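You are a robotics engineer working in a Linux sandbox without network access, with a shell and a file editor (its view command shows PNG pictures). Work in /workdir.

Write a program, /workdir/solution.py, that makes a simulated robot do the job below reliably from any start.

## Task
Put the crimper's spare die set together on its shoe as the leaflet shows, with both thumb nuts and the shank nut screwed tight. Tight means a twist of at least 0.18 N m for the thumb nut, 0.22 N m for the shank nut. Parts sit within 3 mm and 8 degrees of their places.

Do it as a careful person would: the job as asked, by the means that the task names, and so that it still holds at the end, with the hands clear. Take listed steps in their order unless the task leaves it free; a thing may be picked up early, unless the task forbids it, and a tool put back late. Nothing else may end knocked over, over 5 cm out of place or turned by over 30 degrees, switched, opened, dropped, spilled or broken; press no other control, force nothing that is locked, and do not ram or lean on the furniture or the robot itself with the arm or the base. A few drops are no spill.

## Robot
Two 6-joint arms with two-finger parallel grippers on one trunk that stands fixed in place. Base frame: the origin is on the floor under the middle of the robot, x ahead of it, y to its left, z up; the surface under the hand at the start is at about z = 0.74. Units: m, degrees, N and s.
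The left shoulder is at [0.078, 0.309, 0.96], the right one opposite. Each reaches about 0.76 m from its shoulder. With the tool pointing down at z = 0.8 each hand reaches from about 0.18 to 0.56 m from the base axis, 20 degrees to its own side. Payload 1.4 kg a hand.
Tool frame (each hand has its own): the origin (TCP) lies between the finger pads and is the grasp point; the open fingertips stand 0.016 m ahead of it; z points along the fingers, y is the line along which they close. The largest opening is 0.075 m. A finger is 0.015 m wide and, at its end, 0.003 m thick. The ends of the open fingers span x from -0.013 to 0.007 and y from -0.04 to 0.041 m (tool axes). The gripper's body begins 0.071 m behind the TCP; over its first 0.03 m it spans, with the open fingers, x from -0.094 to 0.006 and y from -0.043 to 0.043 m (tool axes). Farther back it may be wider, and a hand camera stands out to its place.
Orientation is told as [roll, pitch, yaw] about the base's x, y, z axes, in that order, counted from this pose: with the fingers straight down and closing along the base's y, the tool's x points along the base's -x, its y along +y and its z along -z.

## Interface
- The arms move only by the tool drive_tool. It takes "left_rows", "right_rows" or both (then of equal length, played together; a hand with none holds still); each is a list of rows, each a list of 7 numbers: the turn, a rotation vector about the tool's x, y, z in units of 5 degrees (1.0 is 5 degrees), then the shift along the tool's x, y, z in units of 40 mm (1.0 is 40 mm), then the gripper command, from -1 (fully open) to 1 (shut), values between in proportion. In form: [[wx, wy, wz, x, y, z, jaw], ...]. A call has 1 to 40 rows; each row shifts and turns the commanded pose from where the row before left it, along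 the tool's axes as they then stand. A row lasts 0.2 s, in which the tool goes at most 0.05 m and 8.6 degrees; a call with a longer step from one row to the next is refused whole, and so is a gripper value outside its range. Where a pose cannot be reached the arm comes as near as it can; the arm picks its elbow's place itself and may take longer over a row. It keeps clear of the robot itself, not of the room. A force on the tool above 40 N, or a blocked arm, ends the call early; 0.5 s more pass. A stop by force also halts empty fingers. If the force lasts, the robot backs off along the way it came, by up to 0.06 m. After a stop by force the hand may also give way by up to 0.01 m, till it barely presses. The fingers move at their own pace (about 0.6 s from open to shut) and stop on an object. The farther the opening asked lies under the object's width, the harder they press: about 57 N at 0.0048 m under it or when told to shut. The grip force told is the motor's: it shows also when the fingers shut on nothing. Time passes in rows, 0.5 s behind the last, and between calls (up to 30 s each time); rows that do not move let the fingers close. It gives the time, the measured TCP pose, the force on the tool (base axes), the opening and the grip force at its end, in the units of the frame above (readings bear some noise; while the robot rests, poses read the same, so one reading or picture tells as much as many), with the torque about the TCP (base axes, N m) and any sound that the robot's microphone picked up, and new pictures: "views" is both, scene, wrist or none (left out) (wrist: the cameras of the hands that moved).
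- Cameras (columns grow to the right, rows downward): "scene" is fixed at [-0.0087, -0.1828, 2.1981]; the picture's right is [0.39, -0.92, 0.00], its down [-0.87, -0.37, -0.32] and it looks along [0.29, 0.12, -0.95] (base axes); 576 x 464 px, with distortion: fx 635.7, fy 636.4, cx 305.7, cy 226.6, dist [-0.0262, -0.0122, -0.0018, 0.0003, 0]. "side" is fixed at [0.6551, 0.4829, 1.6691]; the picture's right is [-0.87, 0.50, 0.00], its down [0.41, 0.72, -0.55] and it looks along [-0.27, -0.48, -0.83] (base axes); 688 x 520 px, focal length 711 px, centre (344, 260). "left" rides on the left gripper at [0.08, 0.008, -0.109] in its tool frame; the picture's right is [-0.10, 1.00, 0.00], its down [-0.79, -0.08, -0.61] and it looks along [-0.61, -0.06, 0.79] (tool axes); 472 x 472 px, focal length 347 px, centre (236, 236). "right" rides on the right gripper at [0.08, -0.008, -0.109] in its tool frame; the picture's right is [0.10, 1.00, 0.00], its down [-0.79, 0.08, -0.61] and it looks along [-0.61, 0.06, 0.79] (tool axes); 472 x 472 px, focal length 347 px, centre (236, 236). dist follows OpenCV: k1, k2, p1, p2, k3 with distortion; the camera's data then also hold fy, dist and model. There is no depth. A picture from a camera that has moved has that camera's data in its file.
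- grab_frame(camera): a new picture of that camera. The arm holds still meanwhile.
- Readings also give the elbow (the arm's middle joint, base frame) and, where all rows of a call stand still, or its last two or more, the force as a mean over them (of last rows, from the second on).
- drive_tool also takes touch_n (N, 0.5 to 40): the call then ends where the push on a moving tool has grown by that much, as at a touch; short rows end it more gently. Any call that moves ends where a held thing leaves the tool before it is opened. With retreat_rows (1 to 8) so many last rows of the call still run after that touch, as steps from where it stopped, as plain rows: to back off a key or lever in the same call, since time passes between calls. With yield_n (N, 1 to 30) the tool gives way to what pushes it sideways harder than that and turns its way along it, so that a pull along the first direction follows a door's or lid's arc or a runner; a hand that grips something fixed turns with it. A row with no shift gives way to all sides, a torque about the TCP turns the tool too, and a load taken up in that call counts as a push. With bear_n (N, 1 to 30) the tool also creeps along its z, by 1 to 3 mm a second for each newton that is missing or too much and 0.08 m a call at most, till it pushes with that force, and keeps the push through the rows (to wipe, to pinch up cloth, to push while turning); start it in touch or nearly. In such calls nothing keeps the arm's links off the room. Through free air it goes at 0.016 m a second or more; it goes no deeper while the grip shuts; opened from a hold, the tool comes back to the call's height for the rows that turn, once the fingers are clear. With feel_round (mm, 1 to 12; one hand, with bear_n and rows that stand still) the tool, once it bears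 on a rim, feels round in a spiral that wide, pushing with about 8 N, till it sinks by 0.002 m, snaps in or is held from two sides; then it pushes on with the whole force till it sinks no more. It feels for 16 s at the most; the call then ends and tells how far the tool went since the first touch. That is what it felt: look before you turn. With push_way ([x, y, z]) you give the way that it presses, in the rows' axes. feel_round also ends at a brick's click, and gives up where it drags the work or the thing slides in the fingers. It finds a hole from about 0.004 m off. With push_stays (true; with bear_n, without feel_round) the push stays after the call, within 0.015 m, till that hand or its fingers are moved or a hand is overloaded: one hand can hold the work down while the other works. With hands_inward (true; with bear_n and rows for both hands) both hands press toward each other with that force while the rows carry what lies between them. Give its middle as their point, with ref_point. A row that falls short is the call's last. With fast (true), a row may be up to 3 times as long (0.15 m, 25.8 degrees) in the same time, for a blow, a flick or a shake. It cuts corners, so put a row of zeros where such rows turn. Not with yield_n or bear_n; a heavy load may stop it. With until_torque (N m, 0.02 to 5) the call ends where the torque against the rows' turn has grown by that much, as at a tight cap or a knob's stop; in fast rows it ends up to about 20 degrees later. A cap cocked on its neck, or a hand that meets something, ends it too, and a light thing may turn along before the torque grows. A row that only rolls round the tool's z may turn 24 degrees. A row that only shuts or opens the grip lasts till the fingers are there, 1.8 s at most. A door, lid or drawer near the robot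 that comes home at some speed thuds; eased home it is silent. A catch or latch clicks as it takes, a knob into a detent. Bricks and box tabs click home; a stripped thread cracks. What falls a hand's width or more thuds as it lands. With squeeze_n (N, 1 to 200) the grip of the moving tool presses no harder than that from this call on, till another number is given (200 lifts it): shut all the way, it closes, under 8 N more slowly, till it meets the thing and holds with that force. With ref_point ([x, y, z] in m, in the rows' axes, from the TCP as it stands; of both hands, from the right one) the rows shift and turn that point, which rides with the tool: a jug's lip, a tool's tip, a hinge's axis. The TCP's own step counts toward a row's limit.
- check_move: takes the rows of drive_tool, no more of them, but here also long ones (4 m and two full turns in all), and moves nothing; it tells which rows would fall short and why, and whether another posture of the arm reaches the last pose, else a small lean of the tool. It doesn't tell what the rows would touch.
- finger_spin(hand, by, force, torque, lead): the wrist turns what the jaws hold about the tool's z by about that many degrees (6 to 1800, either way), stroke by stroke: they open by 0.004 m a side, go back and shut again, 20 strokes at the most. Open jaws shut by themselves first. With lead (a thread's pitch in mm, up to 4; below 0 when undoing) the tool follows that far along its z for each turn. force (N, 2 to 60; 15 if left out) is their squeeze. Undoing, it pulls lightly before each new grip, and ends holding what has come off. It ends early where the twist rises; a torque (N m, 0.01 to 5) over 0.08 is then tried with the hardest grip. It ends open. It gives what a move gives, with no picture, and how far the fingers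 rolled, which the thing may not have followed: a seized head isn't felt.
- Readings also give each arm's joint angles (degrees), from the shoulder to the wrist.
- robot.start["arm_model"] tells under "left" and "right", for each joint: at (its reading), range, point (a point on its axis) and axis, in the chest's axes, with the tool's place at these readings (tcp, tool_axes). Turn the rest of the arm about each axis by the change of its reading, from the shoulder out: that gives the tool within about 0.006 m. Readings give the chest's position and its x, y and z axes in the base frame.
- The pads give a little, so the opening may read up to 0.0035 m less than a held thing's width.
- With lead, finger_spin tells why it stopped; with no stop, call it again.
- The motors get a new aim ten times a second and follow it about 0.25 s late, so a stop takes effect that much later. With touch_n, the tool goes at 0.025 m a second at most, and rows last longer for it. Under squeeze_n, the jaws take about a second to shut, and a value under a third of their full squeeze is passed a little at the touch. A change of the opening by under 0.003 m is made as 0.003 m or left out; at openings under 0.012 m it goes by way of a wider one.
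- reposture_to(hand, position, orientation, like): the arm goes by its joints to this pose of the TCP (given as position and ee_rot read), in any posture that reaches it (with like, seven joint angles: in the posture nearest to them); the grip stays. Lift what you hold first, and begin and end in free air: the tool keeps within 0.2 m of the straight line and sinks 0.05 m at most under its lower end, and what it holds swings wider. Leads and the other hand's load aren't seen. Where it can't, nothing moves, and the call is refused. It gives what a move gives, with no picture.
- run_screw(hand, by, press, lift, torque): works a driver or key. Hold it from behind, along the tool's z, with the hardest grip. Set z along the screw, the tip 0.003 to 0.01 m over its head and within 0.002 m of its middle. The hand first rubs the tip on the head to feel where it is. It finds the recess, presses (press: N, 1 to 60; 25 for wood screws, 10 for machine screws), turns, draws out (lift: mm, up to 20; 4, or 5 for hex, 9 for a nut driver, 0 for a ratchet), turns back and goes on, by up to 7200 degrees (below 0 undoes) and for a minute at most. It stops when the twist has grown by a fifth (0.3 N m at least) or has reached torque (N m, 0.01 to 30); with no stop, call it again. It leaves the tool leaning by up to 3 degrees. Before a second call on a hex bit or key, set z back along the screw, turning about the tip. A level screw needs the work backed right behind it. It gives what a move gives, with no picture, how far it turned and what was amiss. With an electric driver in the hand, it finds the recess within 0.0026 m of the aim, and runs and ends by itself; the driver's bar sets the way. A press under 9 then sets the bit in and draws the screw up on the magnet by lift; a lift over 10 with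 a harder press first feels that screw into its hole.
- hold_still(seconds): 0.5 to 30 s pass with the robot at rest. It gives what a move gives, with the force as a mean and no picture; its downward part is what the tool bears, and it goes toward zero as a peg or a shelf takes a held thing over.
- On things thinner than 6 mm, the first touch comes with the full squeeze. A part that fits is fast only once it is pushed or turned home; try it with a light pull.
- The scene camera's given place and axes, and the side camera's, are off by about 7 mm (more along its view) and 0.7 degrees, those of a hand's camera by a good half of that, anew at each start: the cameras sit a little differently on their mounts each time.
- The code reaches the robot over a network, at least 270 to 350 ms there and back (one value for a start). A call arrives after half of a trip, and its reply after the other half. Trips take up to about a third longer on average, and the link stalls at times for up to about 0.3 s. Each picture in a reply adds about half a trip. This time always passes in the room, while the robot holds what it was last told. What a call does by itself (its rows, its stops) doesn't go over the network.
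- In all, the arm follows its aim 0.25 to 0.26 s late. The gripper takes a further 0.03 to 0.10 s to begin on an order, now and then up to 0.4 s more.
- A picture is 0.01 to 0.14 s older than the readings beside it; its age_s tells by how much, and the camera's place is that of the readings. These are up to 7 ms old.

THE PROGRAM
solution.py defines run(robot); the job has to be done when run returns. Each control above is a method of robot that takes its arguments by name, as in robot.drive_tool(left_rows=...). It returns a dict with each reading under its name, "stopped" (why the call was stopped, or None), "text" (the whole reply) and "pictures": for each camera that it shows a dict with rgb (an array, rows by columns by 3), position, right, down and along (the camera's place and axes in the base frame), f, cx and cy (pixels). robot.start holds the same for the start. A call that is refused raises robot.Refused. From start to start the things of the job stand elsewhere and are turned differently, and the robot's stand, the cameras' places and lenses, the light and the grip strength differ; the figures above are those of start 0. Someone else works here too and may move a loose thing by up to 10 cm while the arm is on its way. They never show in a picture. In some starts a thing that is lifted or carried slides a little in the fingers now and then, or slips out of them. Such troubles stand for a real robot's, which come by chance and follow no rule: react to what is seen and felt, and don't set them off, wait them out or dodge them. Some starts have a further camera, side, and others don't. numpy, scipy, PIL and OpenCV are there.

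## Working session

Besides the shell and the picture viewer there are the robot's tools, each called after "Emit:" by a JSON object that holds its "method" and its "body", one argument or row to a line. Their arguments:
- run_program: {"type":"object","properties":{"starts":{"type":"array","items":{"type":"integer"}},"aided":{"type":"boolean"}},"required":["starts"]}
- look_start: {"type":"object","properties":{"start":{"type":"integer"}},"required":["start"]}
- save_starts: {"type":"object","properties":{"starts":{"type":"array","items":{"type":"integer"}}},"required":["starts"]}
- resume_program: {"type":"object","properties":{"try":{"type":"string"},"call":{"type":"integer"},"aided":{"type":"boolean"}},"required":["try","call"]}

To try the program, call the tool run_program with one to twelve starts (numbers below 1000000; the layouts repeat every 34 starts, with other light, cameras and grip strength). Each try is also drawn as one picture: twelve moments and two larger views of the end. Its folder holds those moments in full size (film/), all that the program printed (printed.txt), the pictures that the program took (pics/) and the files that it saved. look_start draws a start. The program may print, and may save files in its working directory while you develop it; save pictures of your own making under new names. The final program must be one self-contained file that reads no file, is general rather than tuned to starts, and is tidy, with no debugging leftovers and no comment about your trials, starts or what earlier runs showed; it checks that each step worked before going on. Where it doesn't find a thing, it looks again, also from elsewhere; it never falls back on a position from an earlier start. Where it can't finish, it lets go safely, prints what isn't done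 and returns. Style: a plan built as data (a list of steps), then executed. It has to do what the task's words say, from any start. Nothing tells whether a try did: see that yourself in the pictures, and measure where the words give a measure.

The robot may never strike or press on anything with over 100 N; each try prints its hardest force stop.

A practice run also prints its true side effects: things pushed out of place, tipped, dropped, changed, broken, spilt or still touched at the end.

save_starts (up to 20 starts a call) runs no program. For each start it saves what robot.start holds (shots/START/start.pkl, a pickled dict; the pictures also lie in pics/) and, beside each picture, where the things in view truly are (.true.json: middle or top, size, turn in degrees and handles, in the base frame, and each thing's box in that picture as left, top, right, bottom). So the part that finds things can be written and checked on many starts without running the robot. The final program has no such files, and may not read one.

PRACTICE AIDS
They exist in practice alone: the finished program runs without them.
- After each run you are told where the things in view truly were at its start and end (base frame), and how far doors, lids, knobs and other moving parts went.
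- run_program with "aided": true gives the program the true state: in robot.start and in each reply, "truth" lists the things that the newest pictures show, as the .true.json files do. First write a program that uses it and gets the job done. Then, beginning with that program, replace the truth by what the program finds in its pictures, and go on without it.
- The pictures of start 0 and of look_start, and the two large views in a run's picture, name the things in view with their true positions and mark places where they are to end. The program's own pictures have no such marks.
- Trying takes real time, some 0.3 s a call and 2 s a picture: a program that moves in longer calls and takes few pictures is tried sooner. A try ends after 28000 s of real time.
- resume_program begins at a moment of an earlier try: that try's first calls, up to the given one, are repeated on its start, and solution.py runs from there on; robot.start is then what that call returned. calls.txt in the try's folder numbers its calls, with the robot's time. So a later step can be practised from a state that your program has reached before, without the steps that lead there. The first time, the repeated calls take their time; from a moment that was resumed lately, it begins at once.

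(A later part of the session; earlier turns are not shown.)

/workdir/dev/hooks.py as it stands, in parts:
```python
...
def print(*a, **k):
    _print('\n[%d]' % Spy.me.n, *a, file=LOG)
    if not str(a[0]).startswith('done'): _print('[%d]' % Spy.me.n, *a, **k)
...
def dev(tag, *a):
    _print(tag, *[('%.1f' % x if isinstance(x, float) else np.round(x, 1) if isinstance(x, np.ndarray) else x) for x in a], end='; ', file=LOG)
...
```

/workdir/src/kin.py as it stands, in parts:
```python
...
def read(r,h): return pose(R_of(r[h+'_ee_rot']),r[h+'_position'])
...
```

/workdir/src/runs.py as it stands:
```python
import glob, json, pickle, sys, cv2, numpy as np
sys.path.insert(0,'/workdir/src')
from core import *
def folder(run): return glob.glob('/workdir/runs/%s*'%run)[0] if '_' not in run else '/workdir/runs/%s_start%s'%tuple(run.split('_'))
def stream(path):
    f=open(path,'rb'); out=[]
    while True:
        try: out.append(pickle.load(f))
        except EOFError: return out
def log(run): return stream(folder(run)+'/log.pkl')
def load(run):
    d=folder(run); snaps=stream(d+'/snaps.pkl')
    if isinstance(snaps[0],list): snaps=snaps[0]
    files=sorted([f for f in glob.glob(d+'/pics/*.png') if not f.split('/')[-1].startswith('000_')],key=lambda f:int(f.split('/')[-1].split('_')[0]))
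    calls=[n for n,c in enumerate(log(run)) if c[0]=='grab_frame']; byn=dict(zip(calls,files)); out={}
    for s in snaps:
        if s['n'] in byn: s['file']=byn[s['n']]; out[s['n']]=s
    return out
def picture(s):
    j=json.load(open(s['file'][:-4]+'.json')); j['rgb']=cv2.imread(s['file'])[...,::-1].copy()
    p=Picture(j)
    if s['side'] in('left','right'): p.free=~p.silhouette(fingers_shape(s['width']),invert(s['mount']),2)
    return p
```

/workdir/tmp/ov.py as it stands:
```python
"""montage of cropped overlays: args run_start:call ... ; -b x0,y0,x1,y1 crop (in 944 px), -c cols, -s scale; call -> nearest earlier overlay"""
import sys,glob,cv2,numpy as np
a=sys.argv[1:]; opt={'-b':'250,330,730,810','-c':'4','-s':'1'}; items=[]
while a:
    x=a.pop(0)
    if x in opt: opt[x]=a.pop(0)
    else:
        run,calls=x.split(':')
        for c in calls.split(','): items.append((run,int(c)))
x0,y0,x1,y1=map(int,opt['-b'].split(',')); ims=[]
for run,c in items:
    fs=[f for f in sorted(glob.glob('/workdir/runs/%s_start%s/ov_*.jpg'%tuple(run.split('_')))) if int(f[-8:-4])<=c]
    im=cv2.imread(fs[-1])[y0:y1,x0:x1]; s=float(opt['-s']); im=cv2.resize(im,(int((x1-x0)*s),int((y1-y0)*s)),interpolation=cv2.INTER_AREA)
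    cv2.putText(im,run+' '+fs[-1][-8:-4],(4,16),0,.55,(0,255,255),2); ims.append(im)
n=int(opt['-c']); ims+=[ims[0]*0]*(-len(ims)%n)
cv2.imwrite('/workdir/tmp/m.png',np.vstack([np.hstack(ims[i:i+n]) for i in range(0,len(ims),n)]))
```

View /workdir/tmp/m.png

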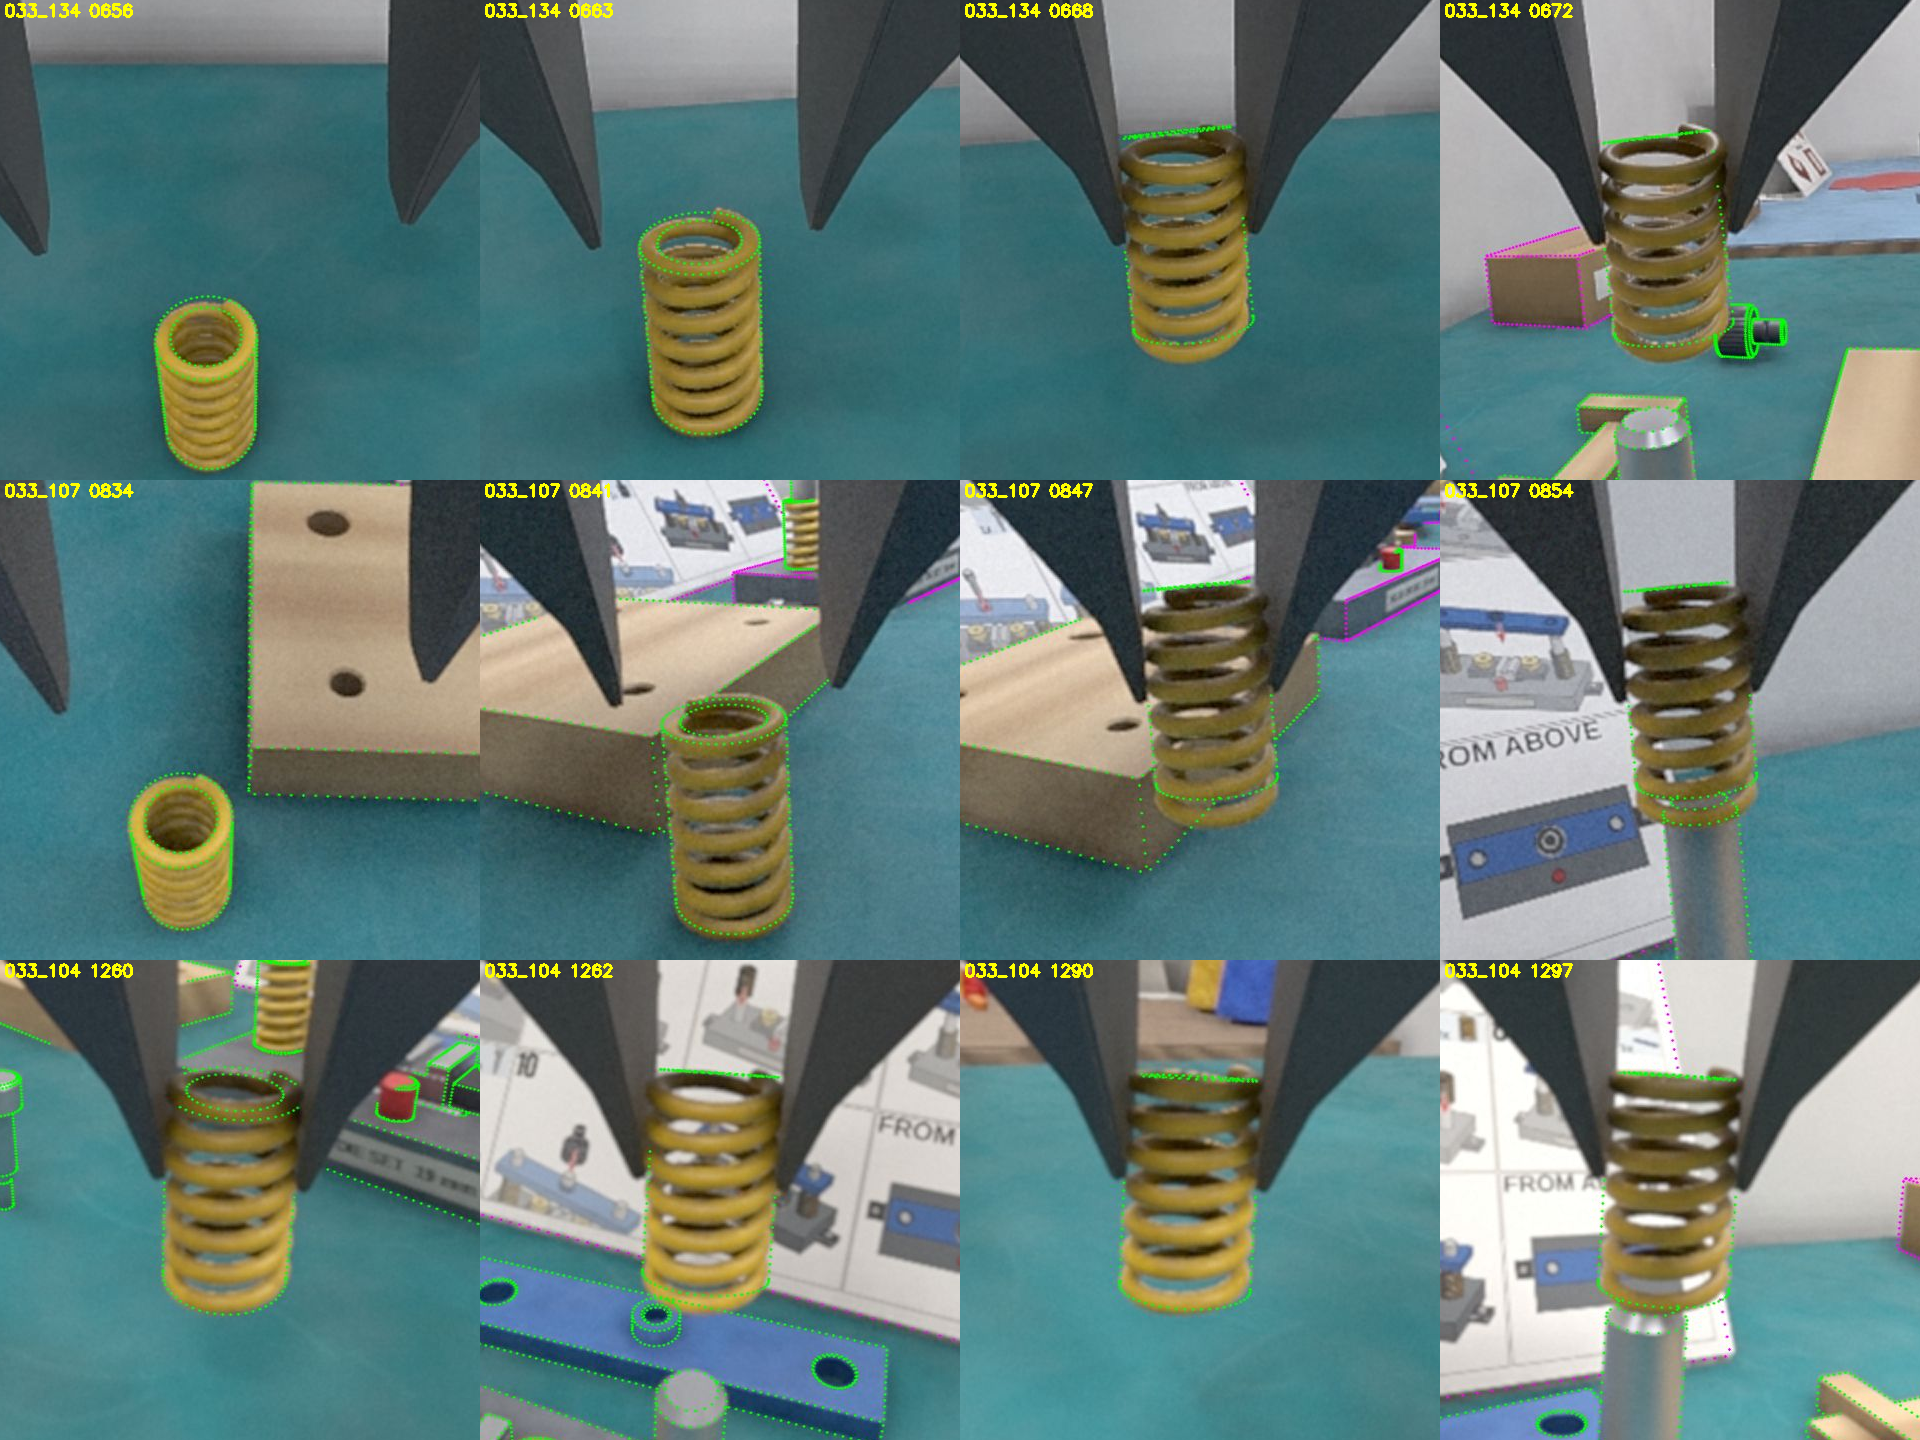

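```bash
cd /workdir && cat > tmp/s1.py <<'EOF'
import re,glob,collections,numpy as np
D=collections.defaultdict(list)
for f in sorted(glob.glob('/workdir/runs/03[2-9]_start*/dev.txt')+glob.glob('/workdir/runs/02[4-7]_start*/dev.txt')):
    t=open(f).read()
    for m in re.finditer(r'PICK ([a-z ]+?) (left|right) \w+ tilt (-?\d+)[^\n]*\n+\[(\d+)\] place (\w+) [^\[]*slid \[([^\]]*)\]([^\n]*)',t):
        v=np.array(m.group(6).split(),float); D[m.group(1)].append((v,f.split('/')[-2].replace('_start','_'),m.group(4),int(m.group(3)),m.group(7).count('over'),m.group(5)))
for k,L in D.items():
    V=np.array([l[0] for l in L]); print(k,len(L),'|x|,|z| p90',np.percentile(abs(V[:,[0,2]]),90,axis=0).round(1),'ry p50/p90',np.percentile(abs(V[:,4]),[50,90]).round(1))
    print('   ','; '.join('%s:%s t%d ry%.0f z%.0f n%d%s'%(l[1],l[2],l[3],l[0][4],l[0][2],l[4],'' if l[5]=='direct' else 'v') for l in L if abs(l[0][4])>3 or abs(l[0][2])>4 or l[4]>1))
EOF
python tmp/s1.py; python tmp/h1.py 033_3 033_134 033_121 033_123 033_104 033_107 033_114 033_116 033_127 | awk '$0 !~ /spring/' | cut -c1-120 | head -60
```

```text
die block 25 |x|,|z| p90 [1.8 1. ] ry p50/p90 [0.6 1.1]
    
clamp 50 |x|,|z| p90 [2.6 1.6] ry p50/p90 [0.4 1. ]
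    024_0:123 t30 ry0 z1 n3; 024_5:151 t39 ry-0 z1 n2; 032_26:181 t50 ry7 z-3 n1; 032_3:120 t40 ry1 z-1 n5; 033_107:116 t35 ry1 z-0 n4; 033_107:261 t50 ry0 z-1 n2; 033_121:104 t10 ry-1 z0 n2; 033_127:167 t35 ry-4 z1 n1v
thumb nut 36 |x|,|z| p90 [2.6 1.4] ry p50/p90 [0.4 1.2]
    024_8:389 t0 ry1 z-0 n2; 033_107:309 t55 ry0 z2 n2; 033_3:367 t56 ry-0 z4 n1
stop pin 18 |x|,|z| p90 [2.9 1.3] ry p50/p90 [0.4 1.1]
    
pillar 32 |x|,|z| p90 [2.6 1.7] ry p50/p90 [0.3 0.9]
    
spring 55 |x|,|z| p90 [2.9 3.6] ry p50/p90 [0.6 5. ]
    024_5:336 t9 ry4 z2 n1v; 024_5:368 t10 ry5 z1 n1v; 024_5:475 t1 ry4 z-2 n1v; 024_8:885 t10 ry-3 z-4 n1v; 024_8:977 t10 ry-3 z8 n1v; 033_104:1231 t15 ry4 z-0 n1v; 033_104:1290 t40 ry9 z-3 n4; 033_104:1373 t40 ry8 z-4 n4; 033_104:1457 t45 ry4 z-4 n1; 033_107:847 t40 ry9 z-2 n4; 033_116:624 t60 ry-6 z7 n1; 033_121:600 t25 ry2 z-3 n2; 033_134:668 t30 ry20 z-6 n4
punch plate 21 |x|,|z| p90 [3.6 1.7] ry p50/p90 [0.3 0.7]
    
punch 16 |x|,|z| p90 [1.  0.9] ry p50/p90 [0.1 0.4]
    032_9:644 t30 ry0 z-0 n2
shank nut 28 |x|,|z| p90 [2.1 2.5] ry p50/p90 [0.4 0.7]
    032_9:721 t-37 ry1 z5 n1; 033_107:1191 t40 ry-1 z0 n4; 033_116:859 t25 ry1 z-0 n2
033_3 62 die block 0.52 215 0.2mm 0d | 0.59 214 0.8mm 1d | 0.59 215 0.8mm 1d
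033_3 121 clamp 0.51 113 0.1mm 0d | 0.57 111 0.3mm 1d | 0.57 111 0.4mm 1d
033_3 123 clamp 0.61 111 0.1mm 0d | 0.62 111 0.2mm 1d | 0.89 69 18.8mm 14d
033_3 126 clamp 0.63 111 0.0mm 0d | 0.64 110 0.1mm 0d | 0.90 68 22.8mm 9d
033_3 604 stop pin 0.60 94 0.1mm 0d | 0.67 96 1.9mm 1d | 0.67 97 2.5mm 1d
033_134 205 clamp 0.61 97 0.1mm 0d | 0.63 103 0.8mm 1d | 0.72 85 7.6mm 15d
033_104 59 die block 0.54 199 0.2mm 0d | 0.61 198 0.8mm 2d | 0.61 198 0.9mm 2d
033_104 1567 shank nut 0.49 208 0.1mm 0d | 0.50 208 0.1mm 0d | 0.51 209 0.1mm 0d
033_107 149 clamp 0.71 111 0.3mm 0d | 0.71 111 0.4mm 0d | 0.77 95 7.5mm 23d
033_107 713 stop pin 0.62 109 0.1mm 0d | 0.74 111 2.8mm 1d | 0.76 111 3.5mm 1d
033_114 789 punch plate 0.31 312 0.5mm 0d | 0.39 304 1.2mm 2d | 0.32 313 0.8mm 0d
033_116 493 stop pin 0.52 95 0.1mm 0d | 0.58 99 1.9mm 1d | 0.59 99 2.6mm 1d
033_127 52 die block 0.41 209 0.3mm 1d | 0.74 224 3.1mm 1d | 0.74 224 3.1mm 1d
033_127 112 clamp 0.40 84 0.3mm 0d | 0.81 108 2.1mm 2d | 0.75 98 6.0mm 10d
die block 39 [41.3 56.9 68.5 76.1]
clamp 93 [40.2 66.7 77.6 85.6]
thumb nut 56 [53.1 55.5 67.5 76.2]
punch plate 37 [31.1 64.7 70.  76.5]
stop pin 27 [52.3 57.6 67.3 78.6]
pillar 54 [68.1 71.5 78.8 83.7]
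punch 27 [62.6 67.5 73.3 81.1]
shank nut 53 [49.4 61.2 76.3 86.1]
```

```bash
cd /workdir && sed -n '/^class Shape/,$p' parts/20_shapes.py; cat parts/65_finder.py
```

```text
class Shape:
    """Edges to look for in pictures, and solids that hide things and are in the way.  Built in mm.

    Clarity is the share of the edges that can be expected to show, roughness how far the true ones stray from them.
    """

    def __init__(self, spacing, clarity=1.0, roughness=0.0):
        self.spacing, self.clarity, self.roughness = spacing, clarity, roughness
        self.edges, self.flanks, self.solids = [], [], []
        self.samples = np.zeros((0, 10))

    def _edge(self, points, tangents, facing=0.0):
        """An edge that is sunk into the solid shows only from the side that its slope is facing."""
        number = np.full(len(points), len(self.edges))
        self.edges.append(points)
        self.samples = np.vstack([self.samples, np.c_[points * MM, tangents + 0 * points, number, facing + 0 * points]])
        return self

    def line(self, *corners, facing=0.0):
        for a, b in zip(np.array(corners[:-1], float), np.array(corners[1:], float)):
            count = max(2, round(length(b - a) / self.spacing))
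            self._edge(a + np.outer((np.arange(count) + 0.5) / count, b - a), (b - a) / length(b - a), facing)
        return self

    def loop(self, corners):
        return self.line(*corners, corners[0])

    def ring(self, radius, z, x=0, y=0, sunk=0):
        angles = np.linspace(0, 2 * np.pi, max(14, int(2 * np.pi * radius / min(self.spacing, 2))), endpoint=False)
        outward = np.c_[np.cos(angles), np.sin(angles), 0 * angles]
        return self._edge(radius * outward + (x, y, z - sunk), np.cross(Z, outward), sunk * Z - abs(sunk) * outward)

    def hole(self, radius, chamfer, z, x=0, y=0):
        """Both rims of a hole's mouth; the chamfer is negative in a face that looks down."""
        return self.ring(radius + abs(chamfer), z, x, y).ring(radius, z, x, y, chamfer)

    def solid(self, corners):
        self.solids.append(Solid(corners))
        return self

    def block(self, xs, ys, zs):
        return self.solid(list(itertools.product(xs, ys, zs)))

    def box(self, xs, ys, zs):
        corners = [(xs[0], ys[0]), (xs[1], ys[0]), (xs[1], ys[1]), (xs[0], ys[1])]
        for z in zs:
            self.loop([(x, y, z) for x, y in corners])
        for x, y in corners:
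            self.line((x, y, zs[0]), (x, y, zs[1]))
        return self.block(xs, ys, zs)

    def round_solid(self, profile, x=0, y=0):
        angles = np.linspace(0, 2 * np.pi, 24, endpoint=False)
        return self.solid([(x + radius * np.cos(a), y + radius * np.sin(a), z) for a in angles for radius, z in profile])

    def lathe(self, *profile, x=0, y=0):
        """A convex round body, from corners (radius, z) that go from its foot up."""
        for radius, z in profile:
            self.ring(radius, z, x, y)
        for (radius, low), (other, high) in zip(profile, profile[1:]):
            if radius == other:
                heights = np.arange(low + 0.5, high, min(self.spacing, 2))
                self.flanks.append((np.array([x, y]) * MM, radius * MM, heights * MM))
        return self.round_solid(profile, x, y)

    @cached_property
    def corners(self):
        return np.vstack([solid.corners for solid in self.solids])

    @cached_property
    def points(self):
        return self.skin(6)

    def skin(self, spacing):
        return np.vstack([solid.skin(spacing) for solid in self.solids])

    def contains(self, points, depth=0.0):
        return np.any([solid.contains(points, depth) for solid in self.solids], axis=0)

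    def hides(self, eye, points, grown):
        hidden = np.zeros(len(points), bool)
        for solid in self.solids:
            hidden |= solid.crossed(eye, points, grown)
        return hidden

    def outline(self, eye):
        """Rows of point, tangent and edge number, for the edges that show from eye."""
        rows = [self.samples]
        for centre, radius, heights in self.flanks:
            towards = eye[:2] - centre
            half = np.arccos(min(1.0, radius / length(towards)))
            for sign in (-1, 1):
                angle = np.arctan2(towards[1], towards[0]) + sign * half
                x, y = centre + radius * np.array([np.cos(angle), np.sin(angle)])
                rows.append([(x, y, z, 0, 0, 1, len(self.edges) + len(rows), 0, 0, 0) for z in heights])
        rows = np.vstack(rows)
        faced = ((eye - rows[:, :3]) * rows[:, 7:]).sum(axis=1) >= 0
        return rows[faced & ~self.hides(eye, rows[:, :3] + rows[:, 7:] * MM, -0.12 * MM)]


def shoe_shape():
    shape = Shape(3).box((-100, 100), (-46, 46), (0, SHOE_TOP)).hole(4.3, 1, SHOE_TOP, 0, PIN_LINE)
    corners = np.array([(-1, -1, 0), (1, -1, 0), (1, 1, 0), (-1, 1, 0), (-1, -1, 0)])
    shape.line(*(corners * (21.4, 19.4, 0) + (0, DIE_LINE, SHOE_TOP)))
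    for ends in np.stack([corners[:-1], corners[1:]], axis=1):
        shape.line(*(ends * (20.4, 18.4, 0) + (0, DIE_LINE, SHOE_TOP - 1)), facing=Z - ends.mean(axis=0))
    for sign in (-1, 1):
        shape.hole(8.15, 1, SHOE_TOP, sign * PILLAR_OFFSET, DIE_LINE)
        shape.lathe((3, SHOE_TOP), (3, STUD_TOP - 1), (2, STUD_TOP), x=sign * STUD_OFFSET, y=DIE_LINE)
        shape.block((sign * 100, sign * 122), (-11, 11), (0, 11))
    return shape


def block_shape():
    half = [(20, 0), (20, 5.6), (12, 5.6), (12, 23), (3.7, 23), (3.7, 18)]
    profile = half + [(-x, z) for x, z in half[::-1]]
    shape = Shape(1.8).block((-20, 20), (-18, 18), (0, 5.6)).block((-12, 12), (-18, 18), (0, 18))
    for sign in (-1, 1):
        shape.loop([(x, sign * 18, z) for x, z in profile]).block((sign * 3.7, sign * 12), (-18, 18), (0, 23))
    for x, z in profile:
        shape.line((x, -18, z), (x, 18, z))
    return shape


def plate_shape():
    shape = Shape(3).box((-96, 96), (-20, 20), (0, 12)).lathe((10.1, 12), (10.1, 20)).hole(5.3, 0.9, 20)
    return shape.hole(8.5, 0.5, 12, -PILLAR_OFFSET).hole(8.5, 0.5, 12, PILLAR_OFFSET)


def rest_shape():
    shape = Shape(3, 0.9).box((-70, 70), (-12, 12), (0, 6))
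    return shape.box((-52, -36), (-28, 28), (0, 14)).box((36, 52), (-28, 28), (0, 14))


def leaflet_shape():
    face = [(-210, 0, 2), (210, 0, 2), (210, 148, 265), (-210, 148, 265)]
    return Shape(6).loop(face).solid(face + [(x, y, 0) for x in (-210, 210) for y in (0, 190)])


def fingers_shape(width):
    """The fingers in the tool's frame at this opening, as the hand's camera sees them."""
    shape = Shape(2.5).block((-20, 9), (-90, 90), (-100, -55))
    for sign in (-1, 1):
        face = width / MM / 2 + 0.7
        inner = [(x, sign * face, z) for x, z in ((-9.5, 12.3), (-16.8, 6), (-28.5, -12), (-41, -32))]
        outer = [(7, sign * (face + y), z) for y, z in ((1.8, 13.3), (5.8, -10), (14.3, -32))]
        root = [(7, sign * face, -58), (7, sign * (face + 32), -58), (-70, sign * face, -58)]
        shape.line(*inner).line((7, sign * face, 13.3), *outer)
        shape.solid(inner[:3] + outer[:2] + [(7, sign * face, 13.3), (7, sign * face, -12)])
        shape.solid(inner[2:] + outer[1:] + [(7, sign * face, -10)] + root)
    return shape


SHOE_TOP, STUD_TOP, DIE_LINE, PIN_LINE, STUD_OFFSET, PILLAR_OFFSET = 24, 43, 6, -31, 31, 76
SHOE_FACE = Shape(9).block((-97, 97), (-43, 43), (SHOE_TOP - 1, SHOE_TOP))
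SHAPES = {
    "shoe": shoe_shape(),
    "leaflet": leaflet_shape(),
    "holder": Shape(4).box((-75, 75), (-65, 65), (0, 28)),
    "board": Shape(4).box((-105, 105), (-75, 75), (0, 8)),
    "rest": rest_shape(),
    "carton": Shape(5).box((-70, 70), (-50, 50), (0, 60)),
    "die block": block_shape(),
    "clamp": Shape(1.5).box((-18, 18), (-14, 14), (0, 10)).hole(3.3, 0.8, 10).hole(3.3, -0.8, 0),
    "thumb nut": Shape(1.5).lathe((7.5, 0), (7.5, 5)).lathe((11.8, 4.8), (12.5, 5.5), (12.5, 13.3), (11.8, 14))
                           .ring(3.3, 0).ring(3.3, 14),
    "stop pin": Shape(1, 0.95).lathe((2.8, 0), (4, 1.2), (4, 13)).lathe((7, 13), (7, 26), (6.1, 27)),
    "pillar": Shape(2).lathe((6, 0), (8, 2.5), (8, 90.5), (6, 93)),
    "spring": Shape(1.5, roughness=1.5).lathe((12.8, 2), (12.8, 43)).ring(9, 2).ring(9, 43),
    "punch plate": plate_shape(),
    "punch": Shape(1.2, 0.82).lathe((2.8, 0), (2.8, 10)).lathe((2.8, 10), (4.9, 14), (4.9, 37))
                       .lathe((8, 37), (8, 46.2), (7.2, 47)),
    "shank nut": Shape(1.5, 0.86).lathe((15.8, 0), (17, 1.3), (17, 21), (15, 23)).lathe((7.9, 23), (7.9, 42), (7, 43))
                           .ring(12.8, 0),
}


# ------------------------------------------------------------------ finding things

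@dataclass
class Find:
    """A thing fitted to a patch: score tells how much it explains, trust how well."""
    score: float
    trust: float
    kind: Kind
    T: np.ndarray
    covariance: np.ndarray
    match: Match


class Finder:
    """Tries the things that are not yet known on what is unexplained in one picture.

    A thorough finder also thinks of parts that have fallen over or onto the shoe.
    """

    BENCH = np.array([(0.15, -0.8), (1.0, 0.8)])

    def __init__(self, world, picture, camera, thorough=False):
        self.world, self.picture, self.camera, self.thorough = world, picture, camera, thorough
        self.mat = np.zeros(picture.free.shape, np.uint8)
        points = cv2.findNonZero(cv2.erode(picture.colours["mat"].astype(np.uint8), np.ones((9, 9))))
        if points is not None:
            cv2.fillConvexPoly(self.mat, cv2.convexHull(points), 1)

    @cached_property
    def taken(self):
        """The pixels along the shoe's edges, which are no sign of a part."""
        return self.picture.drawn(SHOE.shape, invert(self.camera.pose) @ self.world.shoe.pose)

    def ground(self):
        return self.world.terrain(without=self.world.missing(FIXTURES + PARTS))

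    def coloured(self, kind):
        return np.any([self.picture.colours[name] for name in kind.colours], axis=0)

    def unexplained(self):
        """The pixels that are neither the mat nor a known thing; a large thing explains only its own colour."""
        picture, back = self.picture, invert(self.camera.pose)
        odd = picture.free & ~picture.colours["mat"]
        for thing in self.world.things:
            shown = odd & picture.silhouette(thing.shape, back @ thing.pose, 3) if thing.known else np.False_
            if shown.any() and thing.kind in (HOLDER, BOARD, REST):
                shown &= np.linalg.norm(picture.tint - np.median(picture.tint[shown], axis=0), axis=2) < 0.17
            elif shown.any() and thing.kind in (SHOE, PLATE):
                shown &= self.coloured(thing.kind)
                if thing.kind is SHOE and self.thorough:
                    shown &= ~self.blots(back @ thing.pose)
            odd &= ~shown
        return odd

    def blots(self, T):
        """The pixels on the shoe's top that are much darker or brighter than the rest of it."""
        top, light = self.picture.silhouette(SHOE_FACE, T) & self.picture.free, self.picture.image[..., 1] + 6
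        return top & (abs(np.log(light / np.median(light[top]))) > 0.22) if top.any() else top

    def point(self, pixel, z):
        """Where the sight line through a pixel comes down to height z."""
        eye, way = self.camera.pose[:3, 3], self.camera.pose[:3, :3] @ self.picture.ray(pixel)
        return eye + way * (z - eye[2]) / min(way[2], -0.05)

    def scale(self, pixel):
        """What a pixel spans on the table."""
        return length(self.point(pixel, TABLE + 0.01) - self.camera.pose[:3, 3]) / self.picture.focal[0]

    def patches(self, odd):
        """The middles of the unexplained patches on the bench, as (pixel, radius in m), the largest first."""
        depth = cv2.distanceTransform(cv2.morphologyEx(odd * self.mat, cv2.MORPH_CLOSE, np.ones((3, 3))), cv2.DIST_L2, 5)
        patches = []
        while depth.max() >= 1.9:
            radius, pixel = cv2.minMaxLoc(depth)[1::2]
            point, scale = self.point(pixel, TABLE + 0.01), self.scale(pixel)
            if (self.BENCH[0] < point[:2]).all() and (point[:2] < self.BENCH[1]).all() and radius * scale > 3 * MM:
                patches.append((np.array(pixel), radius * scale))
            cv2.circle(depth, pixel, int(1.6 * radius + 0.008 / scale), 0, -1)
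        return patches

    def guesses(self, kind, pixel, terrain):
        """Poses in which a thing of this kind could rest so that it shows at pixel, and whether that is usual."""
        for number, rest in enumerate(kind.rests[:None if self.thorough else kind.usual]):
            middle, upright = apply(rest, kind.middle)[2], abs(rest[2, 2]) > 0.95
            near = np.linspace(self.point(pixel, TABLE + middle), self.point(pixel, TABLE + middle + 0.03), 6)
            levels = [TABLE, *terrain.height(near, 8).tolist()] if kind.pinches else [TABLE]
            if kind is PLATE:
                levels = [TABLE + 6 * MM]
            if kind in (SHOE, LEAFLET):
                yaws = range(-120, -60, 5)
            else:
                yaws = range(0, 180 if not kind.round else 1 if upright else 360, 10)
            for level, yaw in itertools.product({round(level / 0.004): level for level in levels}.values(), yaws):
                yield shifted(*self.point(pixel, level + middle)[:2], level) @ turned(Z, yaw) @ rest, number < kind.usual

    def doubt(self, kind, T, terrain):
        """How far from T a thing may really be: on uneven ground it may lean."""
        if not kind.pinches:
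            return spread((10, 10, 0.05), (0.02, 0.02, 4))
        if kind is PLATE:
            return recast(spread((8, 8, 6), (10, 5, 5)), T[:3, :3])
        corners = apply(T, kind.shape.corners)
        ground = terrain.height(np.vstack([corners, corners.mean(axis=0)]), 3)
        uneven = max(abs(ground - corners[:, 2].min())) > 2 * MM
        squat = np.ptp(corners[:, 2]) < 1.5 * kind.radius
        lean = 12 if uneven and squat else 0.4 if abs(T[2, 2]) > 0.99 else 4
        return spread((8, 8, 7 if uneven else 1), (lean, lean, 6))

    def possible(self, kind, T, terrain):
        """Whether a thing at T would neither hover nor stick in something else."""
        points = apply(T, kind.shape.points)
        lowest = (points[:, 2].min() - TABLE) / MM
        hovering = (points[:, 2] - terrain.height(points, 3)).min() > (22 if kind is PLATE else 5) * MM
        sticking = any(thing.shape.contains(apply(invert(thing.pose), points), 7 * MM).any()
                       for thing in self.world.things if thing.known and kind.pinches)
        return lowest > -6 and not hovering and not sticking

    def judged(self, kind, T, usual, rough, odd, terrain):
        """A thing fitted near T and judged by its edges and by the patch it covers; None if it will not do."""
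        picture, back, large = self.picture, invert(self.camera.pose), kind.large
        covariance = recast(self.doubt(kind, T, terrain), lever=-T[:3, :3] @ kind.middle)
        prior = (kind.shape, back @ T, recast(covariance, back[:3, :3]), self.world.in_front_of(kind.shape, back @ T, self.camera))
        match = picture.fit(*prior, rough.locate(*prior).T)
        framed = 0.2 if kind is LEAFLET else 0.5 if large else 0.85
        if (match.count < 40 or picture.framed(kind.shape, match.T) < framed
                or not self.possible(kind, self.camera.pose @ match.T, terrain)):
            return None
        pixel = length(apply(match.T, kind.middle)) / picture.focal[0] / MM
        inside = picture.silhouette(kind.shape, match.T) & picture.free
        around = picture.silhouette(kind.shape, match.T, int(7 / pixel) + 2) & ~picture.silhouette(kind.shape, match.T, 2)
        covered = (odd & self.coloured(kind))[inside].mean()
        bare = picture.colours["mat"][inside].mean() * (0.2 if kind.shiny else 1)
        borrowed = 0 if large else self.taken[picture.drawn(kind.shape, match.T)].mean()
        trust = (match.support - (0.1 if large else 0.4) * odd[around].mean() - 0.5 * max(0, bare - 0.2)
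                 - 2.5 * max(0, 0.27 - covered) - 0.6 * max(0, borrowed - 0.1) - (0 if usual else 0.04))
        score = (trust - 0.42) * match.count * min(kind.shape.spacing, 4) + (covered - bare) * inside.sum() * pixel ** 2 / 15
        return Find(score, trust, kind, T, covariance, match)

    def tried(self, kind, pixel, odd, terrain):
        """The best fits of one kind of thing near a pixel, begun in a picture so small that few guesses will do."""
        rough, size, back = self.picture, kind.radius / self.scale(pixel), invert(self.camera.pose)
        reward = (odd & self.coloured(kind)) - (0.2 if kind.shiny else 1.0) * self.picture.colours["mat"]
        while size > 34:
            rough, size, reward = rough.halved, size / 2, halve(reward)
        reward = (reward * 3 / size ** 2).astype(np.float32)
        slid = sorted((rough.slide(kind.shape, back @ T, int(0.8 * size) + 3, (), reward) + (T, usual)
                       for T, usual in self.guesses(kind, pixel, terrain)), key=lambda entry: -entry[0])
        for _, moved, guess, usual in slid[:2] + [entry for entry in slid[2:] if entry[3]][:1]:
            place = apply(guess, kind.middle)
            T = shifted(*(self.point(self.picture.project(apply(moved, kind.middle)), place[2]) - place)) @ guess
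            yield self.judged(kind, T, usual, rough, odd, terrain)

    def best(self, kinds, pixel, radius, odd, terrain):
        """The thing that best explains a patch."""
        disc = odd & (np.linalg.norm(np.indices(odd.shape).T - pixel[::-1], axis=2).T < radius / self.scale(pixel) + 3)
        finds = [find for kind in dict.fromkeys(kinds)
                 if self.coloured(kind)[disc].mean() > 0.3 and (0.1 if kind.large else 0.06) < radius / kind.radius < 1.1
                 and (kind.large or self.scale(pixel) < 1.1 * MM)
                 for find in self.tried(kind, pixel, odd, terrain) if find]
        return max(finds, key=lambda find: find.score, default=None)

    def note(self, thing, T, covariance, match):
        self.world.put(thing, T, covariance)
        self.world.filter.update(thing, self.camera, match)
        thing.match = match

    def discover_pillars(self):
        """Try the missing pillars in the holder's holes, where they mirror the wood too well to show as patches."""
        world, back, doubt = self.world, invert(self.camera.pose), spread((3, 3, 2), 0.4)
        for holder, x, y in itertools.product(world.known([HOLDER]), (-45, 45), (-40, 40)):
            T = holder.pose @ shifted(x * MM, y * MM, 8 * MM)
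            if world.missing([PILLAR]) and all(length(gap(other.pose, T)[:2]) > 0.02 for other in world.known([PILLAR])):
                match = self.picture.locate(PILLAR.shape, back @ T, recast(doubt, back[:3, :3]),
                                            world.in_front_of(PILLAR.shape, back @ T, self.camera))
                if match.count > 70 and match.support > 0.62 and match.T[2, 3] < 0.4:
                    dev_find(self, Find(0, match.support, PILLAR, T, doubt, match), True, 0)
                    self.note(world.missing([PILLAR])[0], T, doubt, match)

    def discover(self, kinds, trust):
        """Note the missing things of these kinds that fit with at least this trust."""
        if not self.world.missing(kinds):
            return
        odd, terrain = self.unexplained(), self.ground()
        for pixel, radius in self.patches(odd):
            missing = self.world.missing(kinds)
            find = missing and odd[pixel[1], pixel[0]] and self.best(kinds, pixel, radius, odd, terrain)
            thing = find and next((thing for thing in missing if thing.kind is find.kind), None)
            if find: dev_find(self, find, thing, trust)
            if thing and find.trust > trust:
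                self.note(thing, find.T, find.covariance, find.match)
                odd, terrain = self.unexplained(), self.ground()

    def discover_large(self):
        for kinds, trust in (((HOLDER, BOARD, CARTON), 0.7), ((HOLDER, BOARD, CARTON), 0.55), ((PLATE,), 0.6), ((REST,), 0.57)):
            self.discover([thing.kind for thing in self.world.missing(kinds)], trust)

    def leads(self):
        """The places of the small patches that are left unexplained."""
        return [self.point(pixel, TABLE + 0.015) for pixel, radius in self.patches(self.unexplained()) if radius < 0.08]
```

```bash
cd /workdir && python tmp/ov.py 033_104:118,123,126,139,245,269,277,281 033_107:116,121,124,139,208,215 033_114:789 033_134:205 -b 200,380,760,830 -s 0.85
```

```text
(no output)
```

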